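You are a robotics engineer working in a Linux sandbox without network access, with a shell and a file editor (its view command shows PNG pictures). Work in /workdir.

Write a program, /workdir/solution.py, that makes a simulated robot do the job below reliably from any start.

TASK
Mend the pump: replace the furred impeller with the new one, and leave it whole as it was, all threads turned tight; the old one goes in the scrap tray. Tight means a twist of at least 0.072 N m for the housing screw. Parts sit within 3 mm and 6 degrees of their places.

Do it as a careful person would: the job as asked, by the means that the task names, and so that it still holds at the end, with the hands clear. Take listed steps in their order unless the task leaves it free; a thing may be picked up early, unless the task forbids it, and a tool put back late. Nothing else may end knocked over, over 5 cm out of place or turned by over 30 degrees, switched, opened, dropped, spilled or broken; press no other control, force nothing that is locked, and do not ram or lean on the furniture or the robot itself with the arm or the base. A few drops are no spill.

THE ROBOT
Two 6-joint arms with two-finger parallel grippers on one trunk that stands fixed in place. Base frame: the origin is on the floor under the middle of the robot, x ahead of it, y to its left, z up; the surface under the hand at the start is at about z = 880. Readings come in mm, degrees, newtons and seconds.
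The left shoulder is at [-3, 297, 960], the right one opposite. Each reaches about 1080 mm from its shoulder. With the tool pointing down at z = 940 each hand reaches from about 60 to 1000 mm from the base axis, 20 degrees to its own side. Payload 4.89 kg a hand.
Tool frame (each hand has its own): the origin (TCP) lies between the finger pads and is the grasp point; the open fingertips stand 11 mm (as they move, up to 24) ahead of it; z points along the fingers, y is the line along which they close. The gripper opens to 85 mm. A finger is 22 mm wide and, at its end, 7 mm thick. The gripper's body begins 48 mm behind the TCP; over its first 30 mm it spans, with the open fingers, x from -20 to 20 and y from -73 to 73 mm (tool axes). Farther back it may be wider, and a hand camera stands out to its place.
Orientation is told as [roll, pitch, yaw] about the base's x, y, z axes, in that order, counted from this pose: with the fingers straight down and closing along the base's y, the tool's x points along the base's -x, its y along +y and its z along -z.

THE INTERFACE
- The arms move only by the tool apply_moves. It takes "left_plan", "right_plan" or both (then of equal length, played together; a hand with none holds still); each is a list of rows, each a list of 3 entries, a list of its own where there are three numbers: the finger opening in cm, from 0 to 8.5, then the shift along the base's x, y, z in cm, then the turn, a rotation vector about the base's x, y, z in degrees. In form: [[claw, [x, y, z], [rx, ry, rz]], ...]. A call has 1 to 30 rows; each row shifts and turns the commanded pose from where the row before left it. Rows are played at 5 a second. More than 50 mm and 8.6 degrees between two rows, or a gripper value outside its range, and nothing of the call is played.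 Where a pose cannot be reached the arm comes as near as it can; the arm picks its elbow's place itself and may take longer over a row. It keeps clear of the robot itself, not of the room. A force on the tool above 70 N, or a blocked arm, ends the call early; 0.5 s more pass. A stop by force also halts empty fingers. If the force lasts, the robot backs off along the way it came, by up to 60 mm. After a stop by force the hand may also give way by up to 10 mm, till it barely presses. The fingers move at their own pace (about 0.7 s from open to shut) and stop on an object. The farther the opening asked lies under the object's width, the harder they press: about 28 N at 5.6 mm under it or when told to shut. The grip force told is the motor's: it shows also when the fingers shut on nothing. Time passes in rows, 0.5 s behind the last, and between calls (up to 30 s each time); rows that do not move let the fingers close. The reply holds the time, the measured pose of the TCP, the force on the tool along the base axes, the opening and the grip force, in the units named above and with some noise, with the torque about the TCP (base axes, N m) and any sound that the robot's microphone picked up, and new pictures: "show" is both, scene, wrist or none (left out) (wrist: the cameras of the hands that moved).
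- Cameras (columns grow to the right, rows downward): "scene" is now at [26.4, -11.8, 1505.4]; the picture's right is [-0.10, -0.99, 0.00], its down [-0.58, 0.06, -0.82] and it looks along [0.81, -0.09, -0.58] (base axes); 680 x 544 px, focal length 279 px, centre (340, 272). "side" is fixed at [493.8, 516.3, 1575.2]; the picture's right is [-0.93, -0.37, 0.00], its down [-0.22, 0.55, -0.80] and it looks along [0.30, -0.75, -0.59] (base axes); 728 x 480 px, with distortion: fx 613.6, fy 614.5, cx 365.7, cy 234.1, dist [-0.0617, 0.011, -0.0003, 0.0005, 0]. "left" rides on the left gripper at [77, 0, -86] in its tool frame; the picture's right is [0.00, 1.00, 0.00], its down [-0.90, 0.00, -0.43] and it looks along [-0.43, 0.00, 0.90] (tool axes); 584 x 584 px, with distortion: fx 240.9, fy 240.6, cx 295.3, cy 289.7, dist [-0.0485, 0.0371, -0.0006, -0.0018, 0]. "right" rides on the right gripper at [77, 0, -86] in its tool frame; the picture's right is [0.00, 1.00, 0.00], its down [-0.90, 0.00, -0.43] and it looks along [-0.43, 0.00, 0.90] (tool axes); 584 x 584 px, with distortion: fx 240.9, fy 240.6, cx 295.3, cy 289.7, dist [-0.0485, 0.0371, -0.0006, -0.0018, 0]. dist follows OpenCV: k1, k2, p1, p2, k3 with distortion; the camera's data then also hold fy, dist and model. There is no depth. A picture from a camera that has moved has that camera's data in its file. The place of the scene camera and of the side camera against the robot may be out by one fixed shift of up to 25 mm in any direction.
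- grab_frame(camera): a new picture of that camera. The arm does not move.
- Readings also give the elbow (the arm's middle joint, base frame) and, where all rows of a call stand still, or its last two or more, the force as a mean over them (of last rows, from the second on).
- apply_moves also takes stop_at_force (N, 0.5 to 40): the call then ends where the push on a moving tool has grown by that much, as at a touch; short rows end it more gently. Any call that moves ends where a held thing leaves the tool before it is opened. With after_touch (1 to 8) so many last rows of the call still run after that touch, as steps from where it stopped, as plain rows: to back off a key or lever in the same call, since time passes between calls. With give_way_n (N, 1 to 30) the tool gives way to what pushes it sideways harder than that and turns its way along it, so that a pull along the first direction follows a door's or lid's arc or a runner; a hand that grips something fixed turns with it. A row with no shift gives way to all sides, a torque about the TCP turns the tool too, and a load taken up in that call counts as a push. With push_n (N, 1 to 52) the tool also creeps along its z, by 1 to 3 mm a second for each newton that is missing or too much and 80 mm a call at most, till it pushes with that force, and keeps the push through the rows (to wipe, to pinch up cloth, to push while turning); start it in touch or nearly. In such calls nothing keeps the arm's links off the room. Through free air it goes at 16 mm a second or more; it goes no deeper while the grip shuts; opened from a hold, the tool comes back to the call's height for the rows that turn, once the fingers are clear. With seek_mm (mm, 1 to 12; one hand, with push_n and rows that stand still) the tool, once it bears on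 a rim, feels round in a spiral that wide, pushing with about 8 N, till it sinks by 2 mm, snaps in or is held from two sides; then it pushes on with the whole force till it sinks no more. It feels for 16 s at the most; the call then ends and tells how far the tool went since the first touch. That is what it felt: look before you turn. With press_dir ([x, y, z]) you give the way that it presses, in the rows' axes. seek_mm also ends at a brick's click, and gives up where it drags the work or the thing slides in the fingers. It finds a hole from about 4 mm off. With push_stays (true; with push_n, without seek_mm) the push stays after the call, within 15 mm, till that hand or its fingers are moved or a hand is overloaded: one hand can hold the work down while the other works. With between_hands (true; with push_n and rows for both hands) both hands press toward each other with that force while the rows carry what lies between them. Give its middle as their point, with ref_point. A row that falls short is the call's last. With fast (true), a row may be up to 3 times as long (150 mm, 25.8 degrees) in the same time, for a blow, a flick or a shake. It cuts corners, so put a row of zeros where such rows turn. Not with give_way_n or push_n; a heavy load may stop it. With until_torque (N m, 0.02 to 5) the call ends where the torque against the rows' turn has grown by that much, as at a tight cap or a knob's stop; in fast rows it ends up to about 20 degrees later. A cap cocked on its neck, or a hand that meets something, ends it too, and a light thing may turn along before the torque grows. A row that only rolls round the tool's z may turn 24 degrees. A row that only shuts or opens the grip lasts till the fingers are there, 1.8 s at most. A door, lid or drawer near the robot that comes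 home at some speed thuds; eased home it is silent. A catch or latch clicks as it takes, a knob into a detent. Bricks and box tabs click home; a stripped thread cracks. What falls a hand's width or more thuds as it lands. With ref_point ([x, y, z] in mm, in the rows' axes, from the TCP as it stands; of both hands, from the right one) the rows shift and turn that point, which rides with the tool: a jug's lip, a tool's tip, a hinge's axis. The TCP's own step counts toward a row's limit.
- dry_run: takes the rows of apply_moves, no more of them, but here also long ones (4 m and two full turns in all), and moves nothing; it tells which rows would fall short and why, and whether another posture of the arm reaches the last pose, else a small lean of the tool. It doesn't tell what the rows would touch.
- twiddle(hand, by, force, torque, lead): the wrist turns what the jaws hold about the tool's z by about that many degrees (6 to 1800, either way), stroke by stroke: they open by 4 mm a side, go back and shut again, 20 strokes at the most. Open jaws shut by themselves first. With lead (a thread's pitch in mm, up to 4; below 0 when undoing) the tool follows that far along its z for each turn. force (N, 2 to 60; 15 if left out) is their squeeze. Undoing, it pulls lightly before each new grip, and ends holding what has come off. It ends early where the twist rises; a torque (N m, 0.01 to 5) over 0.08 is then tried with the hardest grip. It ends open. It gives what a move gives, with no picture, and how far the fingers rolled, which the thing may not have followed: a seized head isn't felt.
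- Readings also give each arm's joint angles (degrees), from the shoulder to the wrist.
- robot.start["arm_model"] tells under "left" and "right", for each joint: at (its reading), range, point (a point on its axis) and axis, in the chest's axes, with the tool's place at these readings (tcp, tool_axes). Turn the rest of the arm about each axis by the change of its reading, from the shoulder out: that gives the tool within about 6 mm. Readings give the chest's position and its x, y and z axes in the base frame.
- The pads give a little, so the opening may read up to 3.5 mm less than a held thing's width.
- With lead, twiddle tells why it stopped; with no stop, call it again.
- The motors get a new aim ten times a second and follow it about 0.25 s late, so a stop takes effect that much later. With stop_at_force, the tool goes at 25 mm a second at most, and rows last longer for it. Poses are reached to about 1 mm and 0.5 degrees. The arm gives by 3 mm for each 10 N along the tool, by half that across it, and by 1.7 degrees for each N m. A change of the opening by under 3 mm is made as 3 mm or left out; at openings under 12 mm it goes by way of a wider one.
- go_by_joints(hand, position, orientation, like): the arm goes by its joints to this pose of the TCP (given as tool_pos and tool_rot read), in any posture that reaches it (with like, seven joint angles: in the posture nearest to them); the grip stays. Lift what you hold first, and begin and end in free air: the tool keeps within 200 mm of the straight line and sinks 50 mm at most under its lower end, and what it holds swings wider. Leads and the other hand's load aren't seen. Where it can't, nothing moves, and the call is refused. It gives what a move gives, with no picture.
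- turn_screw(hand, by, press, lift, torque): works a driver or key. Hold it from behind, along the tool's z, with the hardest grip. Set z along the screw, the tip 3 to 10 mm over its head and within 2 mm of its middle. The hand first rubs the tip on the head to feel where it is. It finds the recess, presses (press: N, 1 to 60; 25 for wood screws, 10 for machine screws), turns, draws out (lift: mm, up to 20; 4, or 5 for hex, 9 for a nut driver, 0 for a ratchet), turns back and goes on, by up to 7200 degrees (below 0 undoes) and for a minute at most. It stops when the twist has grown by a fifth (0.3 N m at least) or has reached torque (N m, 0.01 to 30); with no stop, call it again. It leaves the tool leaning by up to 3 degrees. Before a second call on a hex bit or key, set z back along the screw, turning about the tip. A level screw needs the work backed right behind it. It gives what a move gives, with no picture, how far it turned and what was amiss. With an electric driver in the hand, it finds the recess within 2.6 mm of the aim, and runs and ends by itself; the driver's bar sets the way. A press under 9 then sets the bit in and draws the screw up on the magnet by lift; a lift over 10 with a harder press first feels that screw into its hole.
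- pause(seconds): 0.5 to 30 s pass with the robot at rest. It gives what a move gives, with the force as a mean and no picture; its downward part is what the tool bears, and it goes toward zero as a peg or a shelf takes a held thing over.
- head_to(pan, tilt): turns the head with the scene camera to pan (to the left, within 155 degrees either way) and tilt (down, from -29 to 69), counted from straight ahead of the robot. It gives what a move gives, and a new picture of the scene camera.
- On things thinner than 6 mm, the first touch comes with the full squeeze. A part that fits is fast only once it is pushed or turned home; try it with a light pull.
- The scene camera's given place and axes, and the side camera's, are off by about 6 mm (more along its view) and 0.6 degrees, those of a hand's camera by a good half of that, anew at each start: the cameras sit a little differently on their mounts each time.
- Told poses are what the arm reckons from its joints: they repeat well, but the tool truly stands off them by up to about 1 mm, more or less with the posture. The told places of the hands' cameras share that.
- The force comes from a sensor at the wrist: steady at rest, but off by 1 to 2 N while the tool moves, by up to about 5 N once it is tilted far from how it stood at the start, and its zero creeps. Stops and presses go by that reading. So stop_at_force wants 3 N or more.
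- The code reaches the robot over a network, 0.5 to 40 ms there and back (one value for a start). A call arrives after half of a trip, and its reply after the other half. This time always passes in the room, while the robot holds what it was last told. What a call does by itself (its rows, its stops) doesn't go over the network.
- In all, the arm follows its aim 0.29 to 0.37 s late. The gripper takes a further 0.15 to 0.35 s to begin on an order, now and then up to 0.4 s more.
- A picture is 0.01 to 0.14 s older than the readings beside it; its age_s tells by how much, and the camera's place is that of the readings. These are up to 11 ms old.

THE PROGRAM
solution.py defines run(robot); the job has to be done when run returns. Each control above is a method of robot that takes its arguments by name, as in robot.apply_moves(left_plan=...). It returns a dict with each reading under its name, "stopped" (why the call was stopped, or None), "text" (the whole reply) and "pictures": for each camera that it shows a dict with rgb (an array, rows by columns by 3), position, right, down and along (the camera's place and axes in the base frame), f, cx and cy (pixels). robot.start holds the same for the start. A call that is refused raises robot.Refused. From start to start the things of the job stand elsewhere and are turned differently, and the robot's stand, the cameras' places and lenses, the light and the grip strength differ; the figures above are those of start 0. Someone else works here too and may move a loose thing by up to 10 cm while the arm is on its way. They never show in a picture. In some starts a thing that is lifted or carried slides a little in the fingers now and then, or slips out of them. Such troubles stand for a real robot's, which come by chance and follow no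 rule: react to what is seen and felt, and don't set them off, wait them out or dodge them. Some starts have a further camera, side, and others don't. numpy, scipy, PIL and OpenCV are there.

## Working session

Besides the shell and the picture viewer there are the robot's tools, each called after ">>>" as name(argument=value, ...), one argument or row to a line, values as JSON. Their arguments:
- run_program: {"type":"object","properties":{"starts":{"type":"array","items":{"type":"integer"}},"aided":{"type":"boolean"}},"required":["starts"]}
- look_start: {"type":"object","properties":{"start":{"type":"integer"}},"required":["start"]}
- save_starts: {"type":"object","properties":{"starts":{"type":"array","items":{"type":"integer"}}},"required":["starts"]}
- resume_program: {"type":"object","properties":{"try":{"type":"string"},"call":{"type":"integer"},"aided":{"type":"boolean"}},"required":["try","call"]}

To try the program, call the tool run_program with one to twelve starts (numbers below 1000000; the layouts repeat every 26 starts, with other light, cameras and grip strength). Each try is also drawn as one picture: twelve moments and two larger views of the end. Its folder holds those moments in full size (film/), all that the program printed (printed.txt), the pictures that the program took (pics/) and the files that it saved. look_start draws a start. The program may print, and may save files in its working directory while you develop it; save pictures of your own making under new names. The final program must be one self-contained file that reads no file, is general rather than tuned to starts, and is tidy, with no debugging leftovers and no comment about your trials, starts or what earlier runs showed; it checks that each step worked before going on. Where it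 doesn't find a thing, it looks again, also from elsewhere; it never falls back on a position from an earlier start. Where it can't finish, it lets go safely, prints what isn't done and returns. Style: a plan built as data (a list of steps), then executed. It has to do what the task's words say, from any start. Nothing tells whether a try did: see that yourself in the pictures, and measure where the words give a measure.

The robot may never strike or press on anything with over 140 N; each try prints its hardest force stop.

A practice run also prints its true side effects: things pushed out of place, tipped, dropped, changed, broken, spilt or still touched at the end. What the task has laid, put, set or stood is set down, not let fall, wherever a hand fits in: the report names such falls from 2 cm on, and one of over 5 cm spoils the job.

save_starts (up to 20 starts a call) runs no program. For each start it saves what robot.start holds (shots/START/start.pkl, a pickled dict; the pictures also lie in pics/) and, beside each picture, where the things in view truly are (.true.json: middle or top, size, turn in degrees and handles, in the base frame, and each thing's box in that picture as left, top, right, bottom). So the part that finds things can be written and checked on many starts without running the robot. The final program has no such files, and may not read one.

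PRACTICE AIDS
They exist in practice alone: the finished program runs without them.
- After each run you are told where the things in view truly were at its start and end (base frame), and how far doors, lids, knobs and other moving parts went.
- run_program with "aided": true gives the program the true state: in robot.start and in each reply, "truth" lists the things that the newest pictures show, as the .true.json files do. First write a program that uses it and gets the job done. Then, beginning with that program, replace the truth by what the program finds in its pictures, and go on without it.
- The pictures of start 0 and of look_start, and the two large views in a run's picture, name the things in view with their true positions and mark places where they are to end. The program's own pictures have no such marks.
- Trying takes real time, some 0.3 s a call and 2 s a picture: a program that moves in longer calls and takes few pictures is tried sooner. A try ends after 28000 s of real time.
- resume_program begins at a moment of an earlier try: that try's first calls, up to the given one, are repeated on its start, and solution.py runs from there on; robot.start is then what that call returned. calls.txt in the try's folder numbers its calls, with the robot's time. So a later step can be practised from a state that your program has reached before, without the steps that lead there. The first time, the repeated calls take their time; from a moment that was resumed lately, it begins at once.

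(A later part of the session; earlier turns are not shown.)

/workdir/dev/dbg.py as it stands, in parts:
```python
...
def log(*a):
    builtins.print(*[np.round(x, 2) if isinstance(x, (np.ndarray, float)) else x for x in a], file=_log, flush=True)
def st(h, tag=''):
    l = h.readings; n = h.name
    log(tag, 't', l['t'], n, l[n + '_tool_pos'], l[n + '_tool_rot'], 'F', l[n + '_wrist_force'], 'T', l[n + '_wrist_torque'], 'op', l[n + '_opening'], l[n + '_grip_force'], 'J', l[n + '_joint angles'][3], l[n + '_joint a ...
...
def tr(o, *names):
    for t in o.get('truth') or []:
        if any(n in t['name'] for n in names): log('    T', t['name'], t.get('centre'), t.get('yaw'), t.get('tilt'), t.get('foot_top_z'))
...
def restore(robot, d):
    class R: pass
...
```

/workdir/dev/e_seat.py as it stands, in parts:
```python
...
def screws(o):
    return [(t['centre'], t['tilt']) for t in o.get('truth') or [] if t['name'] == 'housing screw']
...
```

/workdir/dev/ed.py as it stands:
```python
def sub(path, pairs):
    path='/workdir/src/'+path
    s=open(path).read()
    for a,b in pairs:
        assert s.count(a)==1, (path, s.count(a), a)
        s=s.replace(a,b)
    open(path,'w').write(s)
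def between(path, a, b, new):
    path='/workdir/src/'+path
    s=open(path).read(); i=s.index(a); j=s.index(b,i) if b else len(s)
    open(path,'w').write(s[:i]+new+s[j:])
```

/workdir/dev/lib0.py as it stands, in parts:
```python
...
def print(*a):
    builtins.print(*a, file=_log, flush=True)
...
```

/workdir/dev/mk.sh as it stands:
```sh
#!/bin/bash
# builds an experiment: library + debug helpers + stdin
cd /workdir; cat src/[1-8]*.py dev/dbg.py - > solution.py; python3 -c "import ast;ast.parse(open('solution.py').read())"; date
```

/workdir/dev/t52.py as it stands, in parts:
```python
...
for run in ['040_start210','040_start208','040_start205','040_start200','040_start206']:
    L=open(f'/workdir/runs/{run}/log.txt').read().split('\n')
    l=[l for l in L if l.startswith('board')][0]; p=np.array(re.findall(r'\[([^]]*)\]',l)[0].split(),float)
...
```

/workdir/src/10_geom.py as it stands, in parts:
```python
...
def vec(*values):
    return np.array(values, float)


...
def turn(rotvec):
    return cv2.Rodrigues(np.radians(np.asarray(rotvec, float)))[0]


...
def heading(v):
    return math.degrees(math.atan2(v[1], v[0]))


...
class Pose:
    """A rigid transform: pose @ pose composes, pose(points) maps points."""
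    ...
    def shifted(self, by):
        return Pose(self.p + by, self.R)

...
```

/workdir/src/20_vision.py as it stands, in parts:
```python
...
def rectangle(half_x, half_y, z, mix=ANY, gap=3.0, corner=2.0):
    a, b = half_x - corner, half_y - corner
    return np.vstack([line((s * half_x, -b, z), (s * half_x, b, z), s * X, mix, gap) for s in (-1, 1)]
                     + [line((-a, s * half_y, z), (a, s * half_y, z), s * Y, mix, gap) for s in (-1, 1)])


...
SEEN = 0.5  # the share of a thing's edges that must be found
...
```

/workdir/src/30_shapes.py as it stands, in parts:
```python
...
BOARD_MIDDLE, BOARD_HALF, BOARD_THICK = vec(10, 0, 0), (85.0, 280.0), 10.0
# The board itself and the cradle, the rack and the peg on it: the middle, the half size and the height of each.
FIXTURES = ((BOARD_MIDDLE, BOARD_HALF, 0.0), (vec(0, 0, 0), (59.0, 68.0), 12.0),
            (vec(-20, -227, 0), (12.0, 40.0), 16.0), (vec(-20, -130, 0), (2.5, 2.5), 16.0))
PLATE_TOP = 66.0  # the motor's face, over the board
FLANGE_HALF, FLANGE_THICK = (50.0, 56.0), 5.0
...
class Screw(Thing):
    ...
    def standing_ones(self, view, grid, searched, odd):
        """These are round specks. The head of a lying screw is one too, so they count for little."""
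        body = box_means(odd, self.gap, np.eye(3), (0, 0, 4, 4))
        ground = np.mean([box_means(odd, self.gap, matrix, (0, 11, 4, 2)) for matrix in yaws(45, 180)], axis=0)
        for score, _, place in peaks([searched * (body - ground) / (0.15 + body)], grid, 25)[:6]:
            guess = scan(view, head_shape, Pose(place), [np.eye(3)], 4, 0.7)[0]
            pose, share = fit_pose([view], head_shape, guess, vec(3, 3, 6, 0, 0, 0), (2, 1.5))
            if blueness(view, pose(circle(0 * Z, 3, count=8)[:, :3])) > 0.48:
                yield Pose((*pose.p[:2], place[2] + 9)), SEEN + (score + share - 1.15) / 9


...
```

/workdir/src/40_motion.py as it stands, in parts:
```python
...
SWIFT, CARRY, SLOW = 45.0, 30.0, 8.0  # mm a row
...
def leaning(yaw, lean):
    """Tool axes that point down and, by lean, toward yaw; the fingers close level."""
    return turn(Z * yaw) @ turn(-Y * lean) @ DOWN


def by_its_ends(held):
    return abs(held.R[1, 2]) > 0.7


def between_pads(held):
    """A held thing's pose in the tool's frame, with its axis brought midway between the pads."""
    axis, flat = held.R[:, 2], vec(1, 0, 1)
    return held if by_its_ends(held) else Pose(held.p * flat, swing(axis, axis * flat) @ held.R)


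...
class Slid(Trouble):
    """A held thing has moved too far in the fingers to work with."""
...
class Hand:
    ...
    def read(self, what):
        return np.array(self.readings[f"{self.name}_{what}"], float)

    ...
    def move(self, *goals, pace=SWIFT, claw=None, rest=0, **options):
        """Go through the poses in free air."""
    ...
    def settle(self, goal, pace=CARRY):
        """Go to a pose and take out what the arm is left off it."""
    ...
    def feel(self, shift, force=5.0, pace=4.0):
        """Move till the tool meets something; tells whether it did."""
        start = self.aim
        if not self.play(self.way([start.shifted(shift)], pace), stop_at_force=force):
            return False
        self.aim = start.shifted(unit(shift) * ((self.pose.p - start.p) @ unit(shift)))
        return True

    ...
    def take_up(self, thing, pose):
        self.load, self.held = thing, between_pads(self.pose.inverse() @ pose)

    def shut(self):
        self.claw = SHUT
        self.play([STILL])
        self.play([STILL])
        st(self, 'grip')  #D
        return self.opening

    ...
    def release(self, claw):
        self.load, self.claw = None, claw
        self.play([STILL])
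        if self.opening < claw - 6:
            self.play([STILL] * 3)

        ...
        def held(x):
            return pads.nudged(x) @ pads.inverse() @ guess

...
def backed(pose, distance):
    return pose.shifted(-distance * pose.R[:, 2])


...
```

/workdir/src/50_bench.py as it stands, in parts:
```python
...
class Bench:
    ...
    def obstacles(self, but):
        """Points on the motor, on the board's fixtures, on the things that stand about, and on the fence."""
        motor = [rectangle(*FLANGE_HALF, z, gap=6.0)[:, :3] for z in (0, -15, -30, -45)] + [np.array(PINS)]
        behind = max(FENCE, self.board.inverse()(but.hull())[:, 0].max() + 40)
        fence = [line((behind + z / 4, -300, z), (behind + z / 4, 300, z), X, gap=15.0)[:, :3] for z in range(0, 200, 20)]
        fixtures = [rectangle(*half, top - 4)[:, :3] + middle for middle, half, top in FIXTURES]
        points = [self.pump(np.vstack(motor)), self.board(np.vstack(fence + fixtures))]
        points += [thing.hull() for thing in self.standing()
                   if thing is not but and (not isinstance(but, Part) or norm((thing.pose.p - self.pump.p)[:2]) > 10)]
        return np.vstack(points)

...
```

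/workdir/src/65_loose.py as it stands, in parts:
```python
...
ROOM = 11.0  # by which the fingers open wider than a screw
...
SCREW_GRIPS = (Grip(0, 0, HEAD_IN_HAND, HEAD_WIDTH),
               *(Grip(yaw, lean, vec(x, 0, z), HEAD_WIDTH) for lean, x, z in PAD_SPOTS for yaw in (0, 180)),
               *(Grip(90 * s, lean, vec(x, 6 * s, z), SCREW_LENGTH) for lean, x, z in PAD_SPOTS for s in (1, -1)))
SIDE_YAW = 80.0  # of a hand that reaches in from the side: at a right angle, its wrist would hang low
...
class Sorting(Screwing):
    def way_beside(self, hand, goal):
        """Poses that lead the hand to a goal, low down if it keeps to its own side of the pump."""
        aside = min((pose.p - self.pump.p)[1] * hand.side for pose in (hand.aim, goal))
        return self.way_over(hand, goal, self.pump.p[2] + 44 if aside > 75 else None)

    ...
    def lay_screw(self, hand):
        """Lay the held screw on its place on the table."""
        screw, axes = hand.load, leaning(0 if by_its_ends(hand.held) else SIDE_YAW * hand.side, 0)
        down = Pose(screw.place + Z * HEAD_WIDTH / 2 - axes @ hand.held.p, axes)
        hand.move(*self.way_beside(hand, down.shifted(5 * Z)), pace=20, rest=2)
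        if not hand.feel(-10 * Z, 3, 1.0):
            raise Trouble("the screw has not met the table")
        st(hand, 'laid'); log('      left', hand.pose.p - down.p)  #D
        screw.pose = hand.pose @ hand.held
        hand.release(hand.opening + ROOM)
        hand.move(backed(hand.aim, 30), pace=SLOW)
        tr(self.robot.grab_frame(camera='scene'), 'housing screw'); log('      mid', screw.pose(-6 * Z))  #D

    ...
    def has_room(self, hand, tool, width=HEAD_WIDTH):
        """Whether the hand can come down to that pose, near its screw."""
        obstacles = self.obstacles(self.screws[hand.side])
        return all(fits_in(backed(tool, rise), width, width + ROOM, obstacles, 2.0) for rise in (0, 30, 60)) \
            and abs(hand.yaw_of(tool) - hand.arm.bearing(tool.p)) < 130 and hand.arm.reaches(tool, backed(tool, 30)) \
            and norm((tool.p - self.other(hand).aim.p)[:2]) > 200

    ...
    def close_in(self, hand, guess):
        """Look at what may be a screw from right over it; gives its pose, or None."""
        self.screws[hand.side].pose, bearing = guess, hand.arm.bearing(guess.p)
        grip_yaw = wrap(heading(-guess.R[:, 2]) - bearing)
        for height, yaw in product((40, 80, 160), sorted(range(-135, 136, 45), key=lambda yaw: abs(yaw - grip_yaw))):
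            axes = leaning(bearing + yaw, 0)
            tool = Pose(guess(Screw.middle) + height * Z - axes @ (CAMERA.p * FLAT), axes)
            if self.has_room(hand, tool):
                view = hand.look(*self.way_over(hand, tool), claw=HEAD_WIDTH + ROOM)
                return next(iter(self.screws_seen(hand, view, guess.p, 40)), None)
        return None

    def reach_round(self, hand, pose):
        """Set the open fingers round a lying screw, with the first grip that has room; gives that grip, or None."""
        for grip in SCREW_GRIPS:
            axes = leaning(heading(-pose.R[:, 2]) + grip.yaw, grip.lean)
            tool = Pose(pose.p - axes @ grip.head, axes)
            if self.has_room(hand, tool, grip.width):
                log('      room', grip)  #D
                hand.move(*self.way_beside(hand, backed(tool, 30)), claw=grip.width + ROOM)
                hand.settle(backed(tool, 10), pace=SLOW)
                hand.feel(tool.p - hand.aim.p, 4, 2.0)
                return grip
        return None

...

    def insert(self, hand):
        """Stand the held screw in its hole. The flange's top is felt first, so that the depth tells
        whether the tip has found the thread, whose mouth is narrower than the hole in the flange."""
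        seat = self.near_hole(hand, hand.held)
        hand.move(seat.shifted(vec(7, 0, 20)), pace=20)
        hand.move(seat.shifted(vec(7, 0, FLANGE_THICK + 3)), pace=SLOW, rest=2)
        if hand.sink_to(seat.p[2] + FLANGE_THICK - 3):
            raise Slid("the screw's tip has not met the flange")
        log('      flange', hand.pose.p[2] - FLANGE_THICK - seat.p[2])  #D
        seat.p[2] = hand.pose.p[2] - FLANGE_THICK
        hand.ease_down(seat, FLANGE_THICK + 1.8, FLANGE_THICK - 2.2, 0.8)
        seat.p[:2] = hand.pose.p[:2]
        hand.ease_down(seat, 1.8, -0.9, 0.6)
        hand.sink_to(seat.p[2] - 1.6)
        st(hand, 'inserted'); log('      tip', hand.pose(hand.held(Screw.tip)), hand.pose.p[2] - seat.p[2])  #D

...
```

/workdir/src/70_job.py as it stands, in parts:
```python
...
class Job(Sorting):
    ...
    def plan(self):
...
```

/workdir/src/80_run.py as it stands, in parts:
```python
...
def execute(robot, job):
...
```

```bash
cd /workdir && python3 - <<'E'
import sys; sys.path.insert(0,'dev')
from ed import *
sub('30_shapes.py',[
('''# The board itself and the cradle, the rack and the peg on it: the middle, the half size and the height of each.
FIXTURES = ((BOARD_MIDDLE, BOARD_HALF, 0.0), (vec(0, 0, 0), (59.0, 68.0), 12.0),
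            (vec(-20, -227, 0), (12.0, 40.0), 16.0), (vec(-20, -130, 0), (2.5, 2.5), 16.0))
''','''# Outlines of the board's edge, the cradle, the rack and the peg: the middle and the half size of each.
FIXTURES = ((BOARD_MIDDLE - 4 * Z, BOARD_HALF), (vec(0, 0, 10), (59.0, 68.0)),
            (vec(-20, -227, 16), (12.0, 40.0)), (vec(-20, -130, 16), (2.5, 2.5)))
''')])
sub('50_bench.py',[("[rectangle(*half, top - 4)[:, :3] + middle for middle, half, top in FIXTURES]","[rectangle(*half, 0.0)[:, :3] + middle for middle, half in FIXTURES]")])
sub('65_loose.py',[("product((40, 80, 160)","product((42, 80, 160)")])
E
cat dev/mockall.sh; bash dev/mockall.sh 2>&1 | grep -v "CLOSE right new\|^Done" | cut -c1-110
```

```text
#!/bin/bash
cd /workdir; (python3 dev/mock.py "range(0,13)" "${1:-()}" > /tmp/m1.txt 2>&1 & python3 dev/mock.py "range(13,26)" "${1:-()}" > /tmp/m2.txt 2>&1; wait); cat /tmp/m1.txt /tmp/m2.txt | awk '{k=$1; if(k==p && (k=="ELBOW"||k=="WRIST")) c++; else {if(c) print "      (+"c")"; c=0; print}; p=k}' | grep -v ^Done | cut -c1-${2:-100}
start 0
   t 954 calls 500 pics 106 [np.float64(6.877140293011574), np.float64(6.877141773940383)] {'housing
start 1
   t 874 calls 453 pics 98 [np.float64(6.877141681205592), np.float64(6.877564580429474)] {'housing'
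start 2
   t 956 calls 500 pics 106 [np.float64(6.87735097103426), np.float64(6.877142772914694)] {'housing'
start 3
   t 870 calls 453 pics 98 [np.float64(6.877142856883036), np.float64(6.877142857127278)] {'housing'
start 4
   t 951 calls 499 pics 106 [np.float64(6.877567285434433), np.float64(6.87718070660556)] {'housing'
start 5
   t 874 calls 453 pics 98 [np.float64(6.877140502779638), np.float64(6.877578323993788)] {'housing'
start 6
   t 954 calls 500 pics 106 [np.float64(6.877352386375619), np.float64(6.877142514559618)] {'housing
start 7
   t 869 calls 452 pics 98 [np.float64(6.877141654088521), np.float64(6.8771428511910555)] {'housing
start 8
   t 953 calls 500 pics 106 [np.float64(6.877346164569082), np.float64(6.877142599589063)] {'housing
start 9
   t 954 calls 499 pics 106 [np.float64(6.877695082446212), np.float64(6.877175386535288)] {'housing
start 10
   t 873 calls 452 pics 98 [np.float64(6.877141255153449), np.float64(6.87755929188848)] {'housing':
start 11
   t 951 calls 500 pics 106 [np.float64(6.877566403226484), np.float64(6.877177585172666)] {'housing
start 12
   t 954 calls 500 pics 106 [np.float64(6.877141162401158), np.float64(6.877142501356089)] {'housing
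start 13
   t 956 calls 500 pics 106 [np.float64(6.877697154219002), np.float64(6.877134978095888)] {'housing
start 14
   t 871 calls 452 pics 98 [np.float64(6.87714208141606), np.float64(6.877443044438836)] {'housing':
start 15
   t 954 calls 500 pics 106 [np.float64(6.877696519714148), np.float64(6.877136837267233)] {'housing
start 16
   t 872 calls 452 pics 98 [np.float64(6.877141659253701), np.float64(6.87768650009503)] {'housing':
start 17
   t 954 calls 500 pics 106 [np.float64(6.877138251728346), np.float64(6.877142675719759)] {'housing
start 18
   t 871 calls 452 pics 98 [np.float64(6.877141384017942), np.float64(6.877582833299669)] {'housing'
start 19
   t 953 calls 500 pics 106 [np.float64(6.877694547453852), np.float64(6.877131799784364)] {'housing
start 20
   t 954 calls 499 pics 106 [np.float64(6.877695280077851), np.float64(6.877137011030636)] {'housing
start 21
   t 955 calls 500 pics 106 [np.float64(6.877696919144451), np.float64(6.877134441303752)] {'housing
start 22
   t 869 calls 452 pics 98 [np.float64(6.877142785054455), np.float64(6.877142856650411)] {'housing'
start 23
   t 953 calls 499 pics 106 [np.float64(6.877347702032924), np.float64(6.877141899475901)] {'housing
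start 24
   t 951 calls 499 pics 106 [np.float64(6.877560028295309), np.float64(6.877184408239919)] {'housing
start 25
   t 870 calls 452 pics 98 [np.float64(6.87714184847967), np.float64(6.877142026172858)] {'housing':
```

```bash
cd /workdir && ls runs/056_start224/film; awk '/STEP put the screwdriver back/,0' runs/056_start224/log.txt | cut -c1-200; echo; awk '/STEP fit the new/,/STEP fit the strainer/' runs/056_start224/log.txt | cut -c1-200; echo; awk '/STEP fit the strainer/,/STEP fit the housing/' runs/056_start231/log.txt | cut -c1-200; echo; awk '/STEP put in the right/,/STEP tighten/' runs/056_start234/log.txt | grep -v sink | cut -c1-200
```

```text
00_0s.png
01_67s.png
02_116s.png
03_168s.png
04_230s.png
05_352s.png
06_448s.png
07_686s.png
08_779s.png
09_880s.png
10_1049s.png
11_1148s.png
STEP put the screwdriver back t 1111.1
  pic 105 left
      in hand screwdriver jump 0.05 [-0.05 -0.    0.  ] [0.04 0.   0.  ] 0.0 pad 1.37 0.58
closing -179.86
grip t 1127.9 right [774.2, -111.8, 1037.4] [-1.0, -44.8, 90.7] F [1.0, -1.7, 2.2] T [-0.08, -0.25, -0.43] op 27.2 42.9 J 72.2 -89.5 
taken [-86.52  -0.     6.13] [117.98   0.     7.18]
roll 0.12
   STOP right 1140.2 stopped in row 9 (right hand): the force on the tool changed by as much as was asked; the commanded pose now lies on the row's line, as far along as t
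  pic 106 right
      fit screwdriver [860.15 -42.49 907.1 ] -2.2 92.9 share 0.88 colour 1.0
STEP clear the hands t 1145.6

STEP fit the new impeller t 535.5
  pic 55 left
  pic 56 left
plate [794.29  28.61 955.01] 0.18 0.71
  pic 57 left
      fit new impeller [716.1  -98.3  889.11] -23.0 21.3 share 0.93 colour 1.0
grip for new impeller 0 0 8.0
  pic 58 left
      fit new impeller [716.07 -98.46 888.22] -23.0 21.0 share 0.87 colour 1.0
grip t 557.6 left [702.7, -99.4, 922.6] [13.2, -16.0, -39.9] F [-0.7, -0.5, 1.0] T [0.04, -0.02, -0.03] op 16.0 42.6 J 68.9 -6.9 
  pic 59 left
      in hand new impeller jump 1.39 [1.05 0.   0.86] [ 1.07 -0.    0.86] 0.02 pad 1.64 0.45
      reckoned [794.2   29.25 990.31]
   STOP left 571.7 stopped in row 16 (left hand): the force on the tool changed by as much as was asked; the commanded pose now lies on the row's line, as far along as t
put t 571.7 left [794.9, 28.7, 992.2] [-0.3, 0.2, -16.2] F [0.3, -0.4, 1.0] T [0.04, 0.04, 0.0] op 16.0 43.1 J 37.9 2.5 stopped in row 16 (left hand): the force on the tool changed by as much as was a
      left [ 0.24 -0.01  0.3 ]
  pic 60 left
  pic 61 left
plate [794.16  28.6  955.01] 0.23 0.64
      fit new impeller [794.14  28.73 955.46] 5.7 0.2 share 0.93 colour 1.0
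SEAT new impeller [-0.02  0.13  0.45] 5.48 0.19 0.93
TROUBLE the new impeller does not sit right t 581.6
STEP fit the new impeller t 586.9
  pic 62 left
      fit new impeller [794.01  29.01 956.54] 5.9 0.4 share 0.96 colour 1.0
grip for new impeller 0 0 8.0
  pic 63 left
      fit new impeller [794.11  28.62 955.61] 5.9 0.6 share 0.84 colour 1.0
      fit new impeller [794.27  28.6  955.01] 6.0 0.0 share 0.84 colour 1.0
grip t 602.5 left [793.8, 28.9, 992.4] [-0.1, -0.3, -27.9] F [0.9, 0.1, 1.1] T [-0.03, 0.13, -0.01] op 14.7 42.6 J 39.2 -9.1 
  pic 64 left
      in hand new impeller jump 1.79 [ 0.71  0.   -0.31] [ 1.48 -0.   -0.33] -0.04 pad -0.93 0.61
      reckoned [794.57  28.42 990.01]
   STOP left 614.4 stopped in row 16 (left hand): the force on the tool changed by as much as was asked; the commanded pose now lies on the row's line, as far along as t
put t 614.4 left [794.2, 28.4, 992.4] [-0.3, -0.1, -33.3] F [-0.2, 0.0, 1.9] T [-0.03, 0.03, -0.01] op 14.7 42.6 J 38.5 -14.6 stopped in row 16 (left hand): the force on the tool changed by as much as
      left [ 0.29 -0.6  -0.  ]
  pic 65 left
  pic 66 left
plate [794.18  28.67 955.01] 0.11 0.73
      fit new impeller [794.33  29.01 955.81] 2.5 0.1 share 0.92 colour 1.0
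SEAT new impeller [0.14 0.34 0.79] 2.4 0.12 0.92
STEP fit the strainer t 624.0

STEP fit the strainer t 611.4
  pic 63 right
      fit strainer [664.8  147.12 878.72] 0.1 1.2 share 0.91 colour 1.0
grip for strainer 0 0 8.0
  pic 64 right
      fit strainer [664.82 146.38 879.43] 0.3 0.3 share 0.85 colour 1.0
      fit strainer [664.99 146.48 878.96] 0.1 0.0 share 0.83 colour 1.0
grip t 624.2 right [664.8, 146.6, 937.7] [0.4, -0.2, 43.4] F [-0.6, -0.6, 0.8] T [0.1, -0.09, 0.0] op 16.1 26.2 J 46.8 -9.7 
  pic 65 right
      in hand strainer jump 0.69 [-0.17 -0.   -0.24] [ 0.37  0.   -0.24] -0.22 pad -0.35 0.66
      reckoned [795.2  -70.07 990.57]
   STOP right 639.4 stopped in row 14 (right hand): the force on the tool changed by as much as was asked; the commanded pose now lies on the row's line, as far along as 
put t 639.4 right [795.0, -70.5, 1017.8] [0.3, 0.1, 42.9] F [-0.6, -0.5, -0.4] T [0.07, -0.14, 0.0] op 16.1 26.0 J 41.3 -27.0 stopped in row 14 (right hand): the force on the tool changed by as much a
      left [-0.54 -0.15  4.1 ]
seek t 657.7 right [793.6, -71.2, 1012.9] [0.1, -0.1, 43.4] F [-0.8, -1.0, 8.2] T [0.02, 0.02, 0.07] op 16.1 25.7 J 43.0 -27.5 
    X right joints allow a turn about the tool's z of: [200.0, -140.0]
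      left [-1.65 -0.87 -0.8 ]
  pic 66 right
  pic 67 right
plate [795.32 -70.72 954.96] 0.06 0.69
      fit strainer [793.95 -71.11 956.04] 5.5 0.2 share 0.83 colour 1.0
SEAT strainer [-1.36 -0.39  1.08] 5.41 0.15 0.83
TROUBLE the strainer does not sit right t 669.8
STEP fit the strainer t 675.7
  pic 68 right
      fit strainer [793.87 -71.12 956.33] 5.3 0.5 share 0.93 colour 1.0
grip for strainer 0 0 8.0
  pic 69 right
      fit strainer [793.98 -71.02 956.05] 5.5 0.4 share 0.87 colour 1.0
      fit strainer [794.07 -70.89 954.96] 5.4 0.0 share 0.84 colour 1.0
grip t 686.3 right [794.2, -70.9, 1013.3] [0.0, 0.1, 25.6] F [-0.8, -0.6, 0.7] T [0.08, -0.14, 0.01] op 16.1 25.7 J 42.2 -9.7 
  pic 70 right
      in hand strainer jump 2.31 [-0.27  0.    2.03] [ 0.13 -0.    2.02] 0.8 pad -0.25 0.6
      reckoned [795.53 -71.2  990.26]
   STOP right 698.8 stopped in row 16 (right hand): the force on the tool changed by as much as was asked; the commanded pose now lies on the row's line, as far along as 
put t 698.8 right [795.2, -70.9, 1013.7] [0.1, 0.4, 20.4] F [-0.6, -0.5, 1.2] T [0.07, -0.08, 0.01] op 16.1 25.9 J 41.4 -4.5 stopped in row 16 (right hand): the force on the tool changed by as much as
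      left [-0.54 -0.23  0.4 ]
  pic 71 right
  pic 72 right
plate [795.27 -70.68 954.96] 0.04 0.69
      fit strainer [794.57 -71.27 956.04] 0.7 0.2 share 0.73 colour 1.0
SEAT strainer [-0.7  -0.58  1.08] 0.68 0.19 0.73
STEP fit the housing t 710.0

STEP put in the right screw t 788.9
  pic 75 right
      speck -10.0 [ 666.32 -266.09  884.09] 99.4 0.7330152
      mid [ 667.28 -271.88  882.85]
      room 0 0 [-5.5  0.  20. ]
grip t 808.8 right [664.7, -260.7, 903.8] [-0.1, 0.0, -80.4] F [-1.5, -1.1, 2.1] T [0.1, -0.04, 0.0] op 0.0 31.9 J 96.6 82.8 
  pic 76 right
      hole [ 794.92 -168.15  955.16] level fit [ 1.08 -0.19  0.  ]
      pump [ 1.09  0.31 -0.45] 0.79
      mid [ 795.1  -183.02  981.89]
grip t 823.4 right [798.7, -185.9, 978.1] [1.8, 78.0, -78.0] F [-2.7, 1.9, 0.6] T [-0.16, -0.16, -0.41] op 0.0 31.6 J 52.9 29.5 
  pic 77 right
      speck -10.0 [ 692.78 -216.92  884.07] 74.46 0.8086958
  pic 78 right
      speck -10.0 [ 692.54 -217.28  884.11] 74.2 0.6326431
      mid [ 690.95 -222.93  882.87]
      room 180 0 [ 0.  0. 20.]
grip t 855.2 right [692.1, -216.6, 904.5] [0.3, -0.1, 73.9] F [-0.9, -0.6, 0.5] T [0.08, -0.11, 0.0] op 8.8 40.1 J 89.3 -67.8 
TROUBLE the screw must be laid down and gripped anew t 856.7
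drawn t 864.2 right [692.3, -216.5, 954.0] [0.3, -0.1, 73.9] F [-0.5, -0.6, -0.8] T [0.09, -0.07, -0.01] op 8.8 39.4 J 85.6 -67.8 
   STOP right 874.4 stopped in row 8 (right hand): the force on the tool changed by as much as was asked; the commanded pose now lies on the row's line, as far along as t
laid t 874.4 right [665.0, -266.5, 904.3] [0.0, 0.1, -80.0] F [-0.5, -0.7, 1.1] T [0.11, -0.06, 0.0] op 8.8 40.0 J 96.9 81.8 stopped in row 8 (right hand): the force on the tool changed by as much as 
      left [-0.33 -0.43  0.26]
      mid [ 663.88 -260.12  882.69]
STEP put in the right screw t 877.1
  pic 79 right
      speck -10.0 [ 664.62 -265.27  884.05] -76.43 0.7224373
      mid [ 663.24 -259.56  882.81]
      room 0 0 [-5.5  0.  20. ]
grip t 897.7 right [665.9, -270.4, 904.5] [-0.4, 0.1, 103.6] F [-0.2, -0.8, -0.2] T [0.12, -0.04, 0.01] op 8.8 39.4 J 97.2 -102.1 
  pic 80 right
      hole [ 794.92 -168.15  955.16] level fit [ 1.05 -0.03  0.  ]
      pump [ 1.28  0.26 -0.45] 0.78
      mid [ 753.57 -232.74  975.34]
      flange 0.31
      ease 0 True [ 0.42 -0.3   2.  ] [-0.4  0.4 -0.1] [-0.01 -0.02 -0.03]
      ease 0 False [-0.3 -0.1 -0.2] [-0.2  0.6  3.4] [0.08 0.01 0.  ]
      ease 1 True [-1.1  1.  -1.1] [-0.2 -0.4  0.3] [-0.04 -0.02 -0.03]
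inserted t 949.6 right [798.7, -186.1, 977.0] [-0.1, 78.0, -79.7] F [-3.4, 1.5, 1.3] T [-0.13, -0.14, -0.32] op 8.8 39.4 J 52.4 29.5 
      tip [ 795.29 -167.55  953.54] -1.9
STEP tighten the left screw t 952.3
```

```bash
cd /workdir && cat > dev/res.py <<'E'
"""usage: res.py N_STEPS RUN:t ... : prints an experiment that resumes each from its dumped step"""
import sys,re
n=int(sys.argv[1]); out={}
for a in sys.argv[2:]:
    run,t=a.split(':'); st=eval(open(f'/workdir/runs/{run}/step_{t}.txt').read())
    name=[m.group(1) for m in re.finditer(r'STEP (.*) t ([\d.]+)',open(f'/workdir/runs/{run}/log.txt').read()) if int(float(m.group(2)))==int(t)][-1]
    calls=[l.split() for l in open(f'/workdir/runs/{run}/calls.txt') if l.split()[0].isdigit()]
    k=[c[0] for c in calls if float(c[1])<=st['_t']+.05][-1]
    print(run,'call',k,name,file=sys.stderr); out[st['_t']]=(name,st)
print(f'''STATES={out!r}
def run(robot):
    name, state = STATES[min(STATES, key=lambda t: abs(t - robot.start['t']))]
    job = restore(robot, state); plan = job.plan(); i = [s.name for s in plan].index(name)
    job.plan = lambda: plan[i:i + {n}]
    execute(robot, job)
''')
E
ls runs/055_start399/step* runs/055_start391/step* runs/056_start227/step* | tr '\n' ' '; python3 dev/res.py 2 056_start227:808 055_start399:787 055_start391:705 | dev/mk.sh
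```

```text
runs/055_start391/step_0.txt runs/055_start391/step_1015.txt runs/055_start391/step_1102.txt runs/055_start391/step_1164.txt runs/055_start391/step_17.txt runs/055_start391/step_199.txt runs/055_start391/step_3.txt runs/055_start391/step_300.txt runs/055_start391/step_32.txt runs/055_start391/step_362.txt runs/055_start391/step_391.txt runs/055_start391/step_433.txt runs/055_start391/step_469.txt runs/055_start391/step_503.txt runs/055_start391/step_554.txt runs/055_start391/step_595.txt runs/055_start391/step_672.txt runs/055_start391/step_705.txt runs/055_start391/step_853.txt runs/055_start391/step_943.txt runs/055_start399/step_0.txt runs/055_start399/step_1012.txt runs/055_start399/step_1120.txt runs/055_start399/step_1227.txt runs/055_start399/step_18.txt runs/055_start399/step_227.txt runs/055_start399/step_3.txt runs/055_start399/step_33.txt runs/055_start399/step_331.txt runs/055_start399/step_429.txt runs/055_start399/step_447.txt runs/055_start399/step_484.txt runs/055_start399/step_504.txt runs/055_start399/step_549.txt runs/055_start399/step_588.txt runs/055_start399/step_626.txt runs/055_start399/step_679.txt runs/055_start399/step_719.txt runs/055_start399/step_787.txt runs/055_start399/step_901.txt runs/056_start227/step_0.txt runs/056_start227/step_17.txt runs/056_start227/step_233.txt runs/056_start227/step_3.txt runs/056_start227/step_32.txt runs/056_start227/step_331.txt runs/056_start227/step_426.txt runs/056_start227/step_455.txt runs/056_start227/step_497.txt runs/056_start227/step_534.txt runs/056_start227/step_571.txt runs/056_start227/step_617.txt runs/056_start227/step_658.txt runs/056_start227/step_722.txt runs/056_start227/step_777.txt runs/056_start227/step_808.txt runs/056_start227/step_898.txt runs/056_start227/step_947.txt runs/056_start227/step_955.txt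 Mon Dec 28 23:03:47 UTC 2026056_start227 call 390 put in the right screw
055_start399 call 349 put in the left screw
055_start391 call 335 put in the left screw
```

>>> resume_program(
  try="056_start227",
  call=390,
  aided=true,
)

```text
start 227: the program ran to its end; ended at 1423 s after 189 calls; force stops 0; side effects: none; picture: runs/057_start227/film.png
truly, at the start (base frame, mm): new impeller middle [775.0, -150.0, 903.0], turned -90.0 degrees; strainer middle [795.0, -20.0, 981.0], turned -90.0 degrees; pump housing middle [786.0, -20.0, 998.0], turned -90.0 degrees; housing screw middle [795.0, 28.0, 957.0], turned -90.0 degrees; housing screw middle [795.0, -68.0, 957.0], turned -90.0 degrees; furred impeller middle [795.0, -20.0, 969.0], turned -90.0 degrees; drainpump scrap top [805.0, 170.0, 894.0], turned -90.0 degrees; pump motor middle [795.0, -20.0, 934.0], turned -90.0 degrees; cross screwdriver middle [855.0, -195.0, 905.0], turned -90.0 degrees; drain pump job board middle [805.0, -20.0, 893.0], turned -90.0 degrees
truly, at the end (base frame, mm): 
truly, parts that move: ticket printer power switch turns from 0 (shut) to 24 (open) degrees: -0 at the start, -0 to -0 on the way, -0 at the end; ticket printer print key slides from 0 (shut) to 3 (open) mm: -0 at the start, -0 to -0 on the way, -0 at the end; tickets drawer slides from 0 (shut) to 390 (open) mm: 0 at the start, 0 to 0 on the way, 0 at the end
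Trying to put in the right screw: the screw is not to be found.
Trying to put in the right screw: the screw is not to be found.
Trying to put in the right screw: the screw is not to be found.
Trying to put in the right screw: the screw is not to be found.
Trying to put in the right screw: the screw is not to be found.
Not done: put in the right screw; tighten the left screw.
```

>>> resume_program(
  try="055_start399",
  call=349,
  aided=true,
)

```text
start 399: the program ran to its end; ended at 1923 s after 324 calls; force stops 0; side effects: none; picture: runs/058_start399/film.png
truly, at the start (base frame, mm): new impeller middle [775.0, -150.0, 903.0], turned -90.0 degrees; strainer middle [795.0, -20.0, 981.0], turned -90.0 degrees; pump housing middle [786.0, -20.0, 998.0], turned -90.0 degrees; housing screw middle [795.0, 28.0, 957.0], turned -90.0 degrees; housing screw middle [795.0, -68.0, 957.0], turned -90.0 degrees; drainpump scrap top [841.0, 103.0, 894.0], turned -180.0 degrees; pump motor middle [795.0, -20.0, 934.0], turned -90.0 degrees; scrap tray middle [841.0, 103.0, 904.0], turned -180.0 degrees; drain pump job board middle [805.0, -20.0, 893.0], turned -90.0 degrees
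truly, at the end (base frame, mm): new impeller middle [795.0, -20.0, 969.0], turned -91.0 degrees; strainer middle [795.0, -19.0, 981.0], turned -90.0 degrees; pump housing middle [786.0, -20.0, 998.0], turned -90.0 degrees; housing screw middle [795.0, 28.0, 962.0], turned -55.0 degrees; housing screw middle [763.0, -100.0, 893.0], turned 76.0 degrees; furred impeller middle [842.0, 102.0, 907.0], turned -91.0 degrees; drainpump scrap top [841.0, 103.0, 894.0], turned -180.0 degrees; cross screwdriver middle [856.0, -195.0, 905.0], turned -90.0 degrees; washed stamp middle [950.0, -360.0, 915.0], turned -90.0 degrees; scrap tray middle [841.0, 103.0, 904.0], turned -180.0 degrees
truly, parts that move: ticket printer power switch turns from 0 (shut) to 24 (open) degrees: -0 at the start, -0 to -0 on the way, -0 at the end; ticket printer print key slides from 0 (shut) to 3 (open) mm: -0 at the start, -0 to -0 on the way, -0 at the end; ticket printer lid turns from 0 (shut) to 95 (open) degrees: -0 at the start, -0 to -0 on the way, -0 at the end; tickets drawer slides from 0 (shut) to 390 (open) mm: 0 at the start, 0 to 0 on the way, 0 at the end
Trying to put in the left screw: the screw is not to be found.
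Trying to put in the left screw: the screw is not to be found.
Trying to put in the left screw: the screw is not to be found.
Trying to put in the left screw: the screw must be laid down and gripped anew.
Trying to put in the right screw: the screw is not to be found.
Trying to put in the right screw: the screw is not to be found.
Trying to put in the right screw: the screw is not to be found.
Trying to put in the right screw: the screw is not to be found.
Trying to put in the right screw: the screw is not to be found.
Not done: put in the right screw.
```

```bash
cd /workdir; grep -v "sink\|^    T [^h]" runs/057_start227/log.txt | cut -c1-200 | head -50; echo ======;  grep -v "sink\|^    T [^h]" runs/058_start399/log.txt | cut -c1-200 | head -70; grep -n "room\|grip t\|TROUBLE\|STOP" runs/058_start399/log.txt | cut -c1-200
```

```text
STEP put in the right screw t 809.0
  pic 1 right
      speck -10.0 [ 689.06 -207.69  891.24] 0.0 0 0.5217894
      room Grip(yaw=0, lean=0, head=array([-5.5,  0. , 20. ]), width=9.0)
      tipped
    T housing screw [795.0, 28.0, 962.0] -172.0 0 [954.0, 970.0]
    T housing screw [675.0, -206.0, 888.0] -176.0 180 [880.0, 896.0]
  pic 2 right
      speck -10.0 [ 675.23 -206.5   891.24] 0.0 0 0.51575273
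    T housing screw [795.0, 28.0, 962.0] -172.0 0 [954.0, 970.0]
    T housing screw [675.0, -206.0, 888.0] -176.0 180 [880.0, 896.0]
      mid [ 675.23 -206.5   885.24]
  pic 3 right
      hole [795.43 -68.45 954.74] level fit [-0.67  0.56  0.  ]
      pump [-0.59  0.98 -0.41] 0.67
    T housing screw [795.0, 28.0, 962.0] -172.0 0 [954.0, 970.0]
    T housing screw [675.0, -206.0, 888.0] -176.0 180 [880.0, 896.0]
      mid [794.96 -83.37 982.66]
grip t 849.0 right [798.0, -85.8, 977.0] [1.1, 78.2, -79.1] F [-0.5, -1.0, 4.8] T [-0.63, -0.22, -0.08] op 0.0 17.5 J 57.4 42.9 
  pic 4 right
  pic 5 right
      speck -10.0 [ 675.87 -205.13  891.24] 0.0 0 0.52814376
  pic 6 right
      speck -10.0 [ 674.94 -205.94  891.24] 0.0 0 0.54836404
      room Grip(yaw=0, lean=0, head=array([-5.5,  0. , 20. ]), width=9.0)
      tipped
  pic 7 right
      speck -10.0 [ 659.33 -207.49  891.24] 0.0 0 0.5040654
      mid [ 659.33 -207.49  885.24]
  pic 8 right
      speck -10.0 [ 659.95 -198.77  883.83] 119.69 78 0.5884805
      speck -10.0 [596.21  59.33 883.59] 101.88 78 0.62824667
      speck -10.0 [ 659.77 -204.74  891.24] 0.0 0 0.5262277
      speck -10.0 [596.32  49.   891.24] 0.0 0 0.51183003
  pic 9 right
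      mid None
  pic 10 right
      speck -10.0 [ 660.58 -205.95  891.24] 0.0 0 0.55715185
      room Grip(yaw=0, lean=0, head=array([-5.5,  0. , 20. ]), width=9.0)
      tipped
    T housing screw [795.0, 28.0, 962.0] -172.0 0 [954.0, 970.0]
    T housing screw [646.0, -206.0, 888.0] -169.0 180 [880.0, 896.0]
  pic 11 right
      speck -10.0 [ 645.73 -206.03  891.24] 0.0 0 0.53336674
    T housing screw [795.0, 28.0, 962.0] -172.0 0 [954.0, 970.0]
    T housing screw [646.0, -206.0, 888.0] -169.0 180 [880.0, 896.0]
      mid [ 645.73 -206.03  885.24]
  pic 12 right
      speck -10.0 [ 646.24 -206.94  891.24] 0.0 0 0.5142072
      room Grip(yaw=0, lean=0, head=array([-5.5,  0. , 20. ]), width=9.0)
======
STEP put in the left screw t 788.4
  pic 1 left
    T housing screw [753.0, 74.0, 893.0] 7.0 78 [886.0, 901.0]
    T housing screw [763.0, -100.0, 893.0] 76.0 78 [886.0, 901.0]
      mid None
  pic 2 left
      hole [796.14  27.51 955.03] level fit [-0.32  1.37  0.  ]
      pump [-0.18  0.34 -0.97] 0.59
    T housing screw [753.0, 74.0, 893.0] 7.0 78 [886.0, 901.0]
    T housing screw [763.0, -100.0, 893.0] 76.0 78 [886.0, 901.0]
      mid [796.27  42.8  983.3 ]
grip t 807.5 left [798.9, 46.8, 977.6] [0.1, 77.7, 79.7] F [0.6, 0.9, 0.2] T [-0.06, 0.05, -0.01] op 0.0 31.2 J 57.5 50.6 
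  pic 3 left
      speck 0 [756.31  70.37 893.99] -46.28 78 0.7471945
      speck 0 [754.1   72.16 901.53] 0.0 0 0.5333803
  pic 4 left
      speck 0 [756.18  70.08 894.01] -47.34 78 0.7362746
      speck 0 [755.37  70.93 901.53] 0.0 0 0.5356273
    T housing screw [753.0, 74.0, 893.0] 7.0 78 [886.0, 901.0]
    T housing screw [763.0, -100.0, 893.0] 76.0 78 [886.0, 901.0]
      mid [752.2   74.39 892.76]
  pic 5 left
      speck 0 [755.79  69.34 894.01] -34.08 78 0.529918
      speck 0 [754.22  72.78 901.53] 0.0 0 0.5047188
    T housing screw [753.0, 74.0, 893.0] 7.0 78 [886.0, 901.0]
    T housing screw [763.0, -100.0, 893.0] 76.0 78 [886.0, 901.0]
      mid [750.93  72.63 892.77]
  pic 6 left
  pic 7 left
      speck 0 [755.86  71.08 893.89] -42.37 78 0.82327646
      speck 0 [755.68  70.64 901.53] 0.0 0 0.55920917
      speck -10.0 [595.25 128.7  884.03] -103.89 78 0.6219126
      speck -10.0 [595.34 148.66 884.04] -103.19 78 0.600153
      speck -10.0 [597.26 132.18 891.53] 0.0 0 0.5030903
  pic 8 left
      speck 0 [756.09  70.03 893.96] -47.13 78 0.7687422
      speck 0 [755.58  70.77 901.53] 0.0 0 0.5228083
    T housing screw [753.0, 74.0, 893.0] 7.0 78 [886.0, 901.0]
    T housing screw [763.0, -100.0, 893.0] 76.0 78 [886.0, 901.0]
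      mid [752.1   74.33 892.71]
  pic 9 left
    T housing screw [753.0, 74.0, 893.0] 7.0 78 [886.0, 901.0]
    T housing screw [763.0, -100.0, 893.0] 76.0 78 [886.0, 901.0]
      mid None
  pic 10 left
      speck -10.0 [596.89 180.76 883.83] 95.66 78 0.52824533
    T housing screw [753.0, 74.0, 893.0] 7.0 78 [886.0, 901.0]
    T housing screw [763.0, -100.0, 893.0] 76.0 78 [886.0, 901.0]
      mid [597.47 174.91 882.59]
      room Grip(yaw=0, lean=0, head=array([-5.5,  0. , 20. ]), width=9.0)
grip t 872.7 left [596.3, 186.3, 903.7] [0.4, 0.0, -84.2] F [1.0, -0.1, -0.1] T [0.0, 0.15, 0.01] op 0.0 33.8 J 104.1 -73.9 
  pic 11 left
    T housing screw [753.0, 74.0, 893.0] 7.0 78 [886.0, 901.0]
    T housing screw [763.0, -100.0, 893.0] 76.0 78 [886.0, 901.0]
      mid None
  pic 12 left
      speck -10.0 [596.85 166.01 883.97] 96.5 78 0.5285051
    T housing screw [753.0, 74.0, 893.0] 7.0 78 [886.0, 901.0]
    T housing screw [763.0, -100.0, 893.0] 76.0 78 [886.0, 901.0]
      mid [597.51 160.17 882.73]
      room Grip(yaw=0, lean=0, head=array([-5.5,  0. , 20. ]), width=9.0)
grip t 902.4 left [596.5, 171.2, 903.8] [-0.1, 0.1, -83.8] F [0.4, -0.3, 0.7] T [0.02, 0.06, 0.0] op 0.0 36.0 J 102.5 -72.0 
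  pic 13 left
      speck 0 [755.31  71.62 893.94] -41.75 78 0.760939
      speck -10.0 [718.71  67.8  891.53] 0.0 0 0.50610524
  pic 14 left
    T housing screw [753.0, 74.0, 893.0] 7.0 78 [886.0, 901.0]
    T housing screw [763.0, -100.0, 893.0] 76.0 78 [886.0, 901.0]
      mid None
  pic 15 left
12:grip t 807.5 left [798.9, 46.8, 977.6] [0.1, 77.7, 79.7] F [0.6, 0.9, 0.2] T [-0.06, 0.05, -0.01] op 0.0 31.2 J 57.5 50.6 
50:      room Grip(yaw=0, lean=0, head=array([-5.5,  0. , 20. ]), width=9.0)
51:grip t 872.7 left [596.3, 186.3, 903.7] [0.4, 0.0, -84.2] F [1.0, -0.1, -0.1] T [0.0, 0.15, 0.01] op 0.0 33.8 J 104.1 -73.9 
61:      room Grip(yaw=0, lean=0, head=array([-5.5,  0. , 20. ]), width=9.0)
62:grip t 902.4 left [596.5, 171.2, 903.8] [-0.1, 0.1, -83.8] F [0.4, -0.3, 0.7] T [0.02, 0.06, 0.0] op 0.0 36.0 J 102.5 -72.0 
102:TROUBLE the screw is not to be found t 949.8
126:grip t 968.3 left [798.9, 46.1, 977.8] [1.6, 78.0, 81.7] F [0.5, 0.6, 0.5] T [-0.01, 0.04, 0.0] op 0.0 35.6 J 58.3 51.6 
166:      room Grip(yaw=0, lean=0, head=array([-5.5,  0. , 20. ]), width=9.0)
167:grip t 1016.4 left [595.7, 169.9, 903.9] [-0.2, -0.4, 80.2] F [0.2, -0.4, 0.0] T [0.03, 0.06, 0.0] op 0.0 32.5 J 102.8 92.3 
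242:TROUBLE the screw is not to be found t 1098.3
269:grip t 1126.4 left [798.5, 45.3, 977.5] [-1.6, 77.8, 78.3] F [0.2, 1.3, 0.4] T [-0.04, 0.04, 0.05] op 0.0 35.5 J 58.3 51.2 
298:      room Grip(yaw=180, lean=0, head=array([-7.,  0., 20.]), width=9.0)
345:TROUBLE the screw is not to be found t 1250.2
371:grip t 1278.0 left [798.9, 46.2, 977.4] [-1.7, 77.9, 78.4] F [0.8, 1.3, 0.3] T [-0.04, 0.04, -0.02] op 0.0 33.8 J 58.6 51.4 
391:      room Grip(yaw=180, lean=0, head=array([-7.,  0., 20.]), width=9.0)
392:   STOP left 1335.7 stopped in row 9 (left hand): the force on the tool changed by as much as was asked; the commanded pose now lies on the row's line, as far along as th
401:      room Grip(yaw=180, lean=35, head=array([ 8.,  0., 21.]), width=9.0)
402:grip t 1355.3 left [750.0, 76.0, 915.8] [0.3, -35.1, -65.0] F [0.3, 1.1, -1.0] T [-0.23, -0.02, -0.03] op 8.7 43.7 J 91.1 -52.0 
403:TROUBLE the screw must be laid down and gripped anew t 1356.8
419:   STOP left 1368.9 stopped in row 8 (left hand): the force on the tool changed by as much as was asked; the commanded pose now lies on the row's line, as far along as th
432:      room Grip(yaw=0, lean=0, head=array([-5.5,  0. , 20. ]), width=9.0)
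433:grip t 1392.3 left [683.4, 130.3, 904.2] [0.0, 0.0, -97.5] F [0.7, 0.0, 0.1] T [-0.01, 0.09, 0.0] op 8.7 43.4 J 84.8 -83.8 
476:grip t 1462.2 right [799.2, -85.8, 977.9] [1.2, 78.0, -78.9] F [0.2, -1.7, -0.2] T [0.04, -0.19, -0.07] op 0.0 33.8 J 57.1 43.3 
528:TROUBLE the screw is not to be found t 1531.0
551:grip t 1555.2 right [799.1, -85.0, 977.5] [0.7, 78.1, -79.2] F [0.0, -2.1, 0.0] T [0.03, -0.17, -0.11] op 0.0 35.3 J 56.8 43.0 
619:TROUBLE the screw is not to be found t 1634.2
641:grip t 1651.3 right [798.9, -85.7, 977.9] [1.3, 78.0, -78.8] F [0.0, -1.8, -0.3] T [0.06, -0.19, -0.08] op 0.0 33.2 J 57.2 43.4 
703:TROUBLE the screw is not to be found t 1728.2
725:grip t 1745.7 right [798.9, -85.2, 977.1] [1.5, 78.0, -78.6] F [0.0, -1.7, 0.2] T [-0.01, -0.2, -0.1] op 0.0 34.5 J 57.3 43.4 
799:TROUBLE the screw is not to be found t 1823.8
822:grip t 1841.5 right [798.8, -85.2, 977.7] [0.6, 78.0, -79.7] F [-0.2, -1.8, 0.2] T [-0.01, -0.2, -0.15] op 0.0 32.5 J 57.7 44.1 
893:TROUBLE the screw is not to be found t 1915.7
```

```bash
cd /workdir && python3 - <<'E'
import sys; sys.path.insert(0,'dev')
from ed import *
between('65_loose.py','    def reach_round','    def insert','''    def choose_screw_grip(self, hand, pose):
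        """The first grip on a screw that has room, and the tool's pose for it; or None."""
        for grip in SCREW_GRIPS:
            axes = leaning(heading(-pose.R[:, 2]) + grip.yaw, grip.lean)
            tool = Pose(pose.p - axes @ grip.head, axes)
            if self.has_room(hand, tool, grip.width):
                log('      room', grip)  #D
                return grip, tool
        return None

    def pick_screw(self, hand, guess):
        """Pick up what may be a screw; tells whether it is held."""
        screw, pose = self.screws[hand.side], self.close_in(hand, guess)
        tr(self.readings, 'housing screw'); log('      mid', pose and pose(-6 * Z))  #D
        choice = pose and self.choose_screw_grip(hand, pose)
        if not choice:
            return False
        grip, tool = choice
        hand.move(*self.way_beside(hand, backed(tool, 30)), claw=grip.width + ROOM)
        hand.settle(backed(tool, 10), pace=SLOW)
        hand.feel(tool.p - hand.aim.p, 4, 2.0)
        if abs(hand.shut() - grip.width) < 3:
            hand.take_up(screw, pose)
        else:
            hand.release(grip.width + ROOM)
        hand.move(backed(hand.aim, 30), pace=SLOW)
        if hand.load and (grip is not SCREW_GRIPS[0] or on_end(hand.held)):
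            raise Slid("the screw must be laid down and gripped anew")
        return hand.load is screw

''')
sub('65_loose.py',[
('''        """Lay the held screw on its place on the table."""
        screw, axes = hand.load, leaning(0 if by_its_ends(hand.held) else SIDE_YAW * hand.side, 0)
''','''        """Lay the held screw on its side, on its place on the table."""
        screw = hand.load
        axes = leaning(0 if by_its_ends(hand.held) else SIDE_YAW * hand.side, -62 if on_end(hand.held) else 0)
'''),
('''down.shifted(5 * Z)), pace=20, rest=2)
        if not hand.feel(-10 * Z, 3, 1.0):''','''down.shifted(8 * Z)), pace=20, rest=2)
        if not hand.feel(-13 * Z, 3, 1.0):'''),
])
sub('40_motion.py',[('''def between_pads(held):''','''def on_end(held):
    return abs(held.R[2, 2]) > 0.8


def between_pads(held):''')])
sub('30_shapes.py',[("yield Pose((*pose.p[:2], place[2] + 9)), SEEN","yield Pose((*pose.p[:2], place[2] + 1.4), turn(X * 1)), SEEN")])
E
grep -n "yield Pose" src/30_shapes.py
```

```text
288:                yield Pose((*pose.p[:2], place[2] + 1.4), turn(X * 1)), SEEN + (score + share - 1.15) / 9
```

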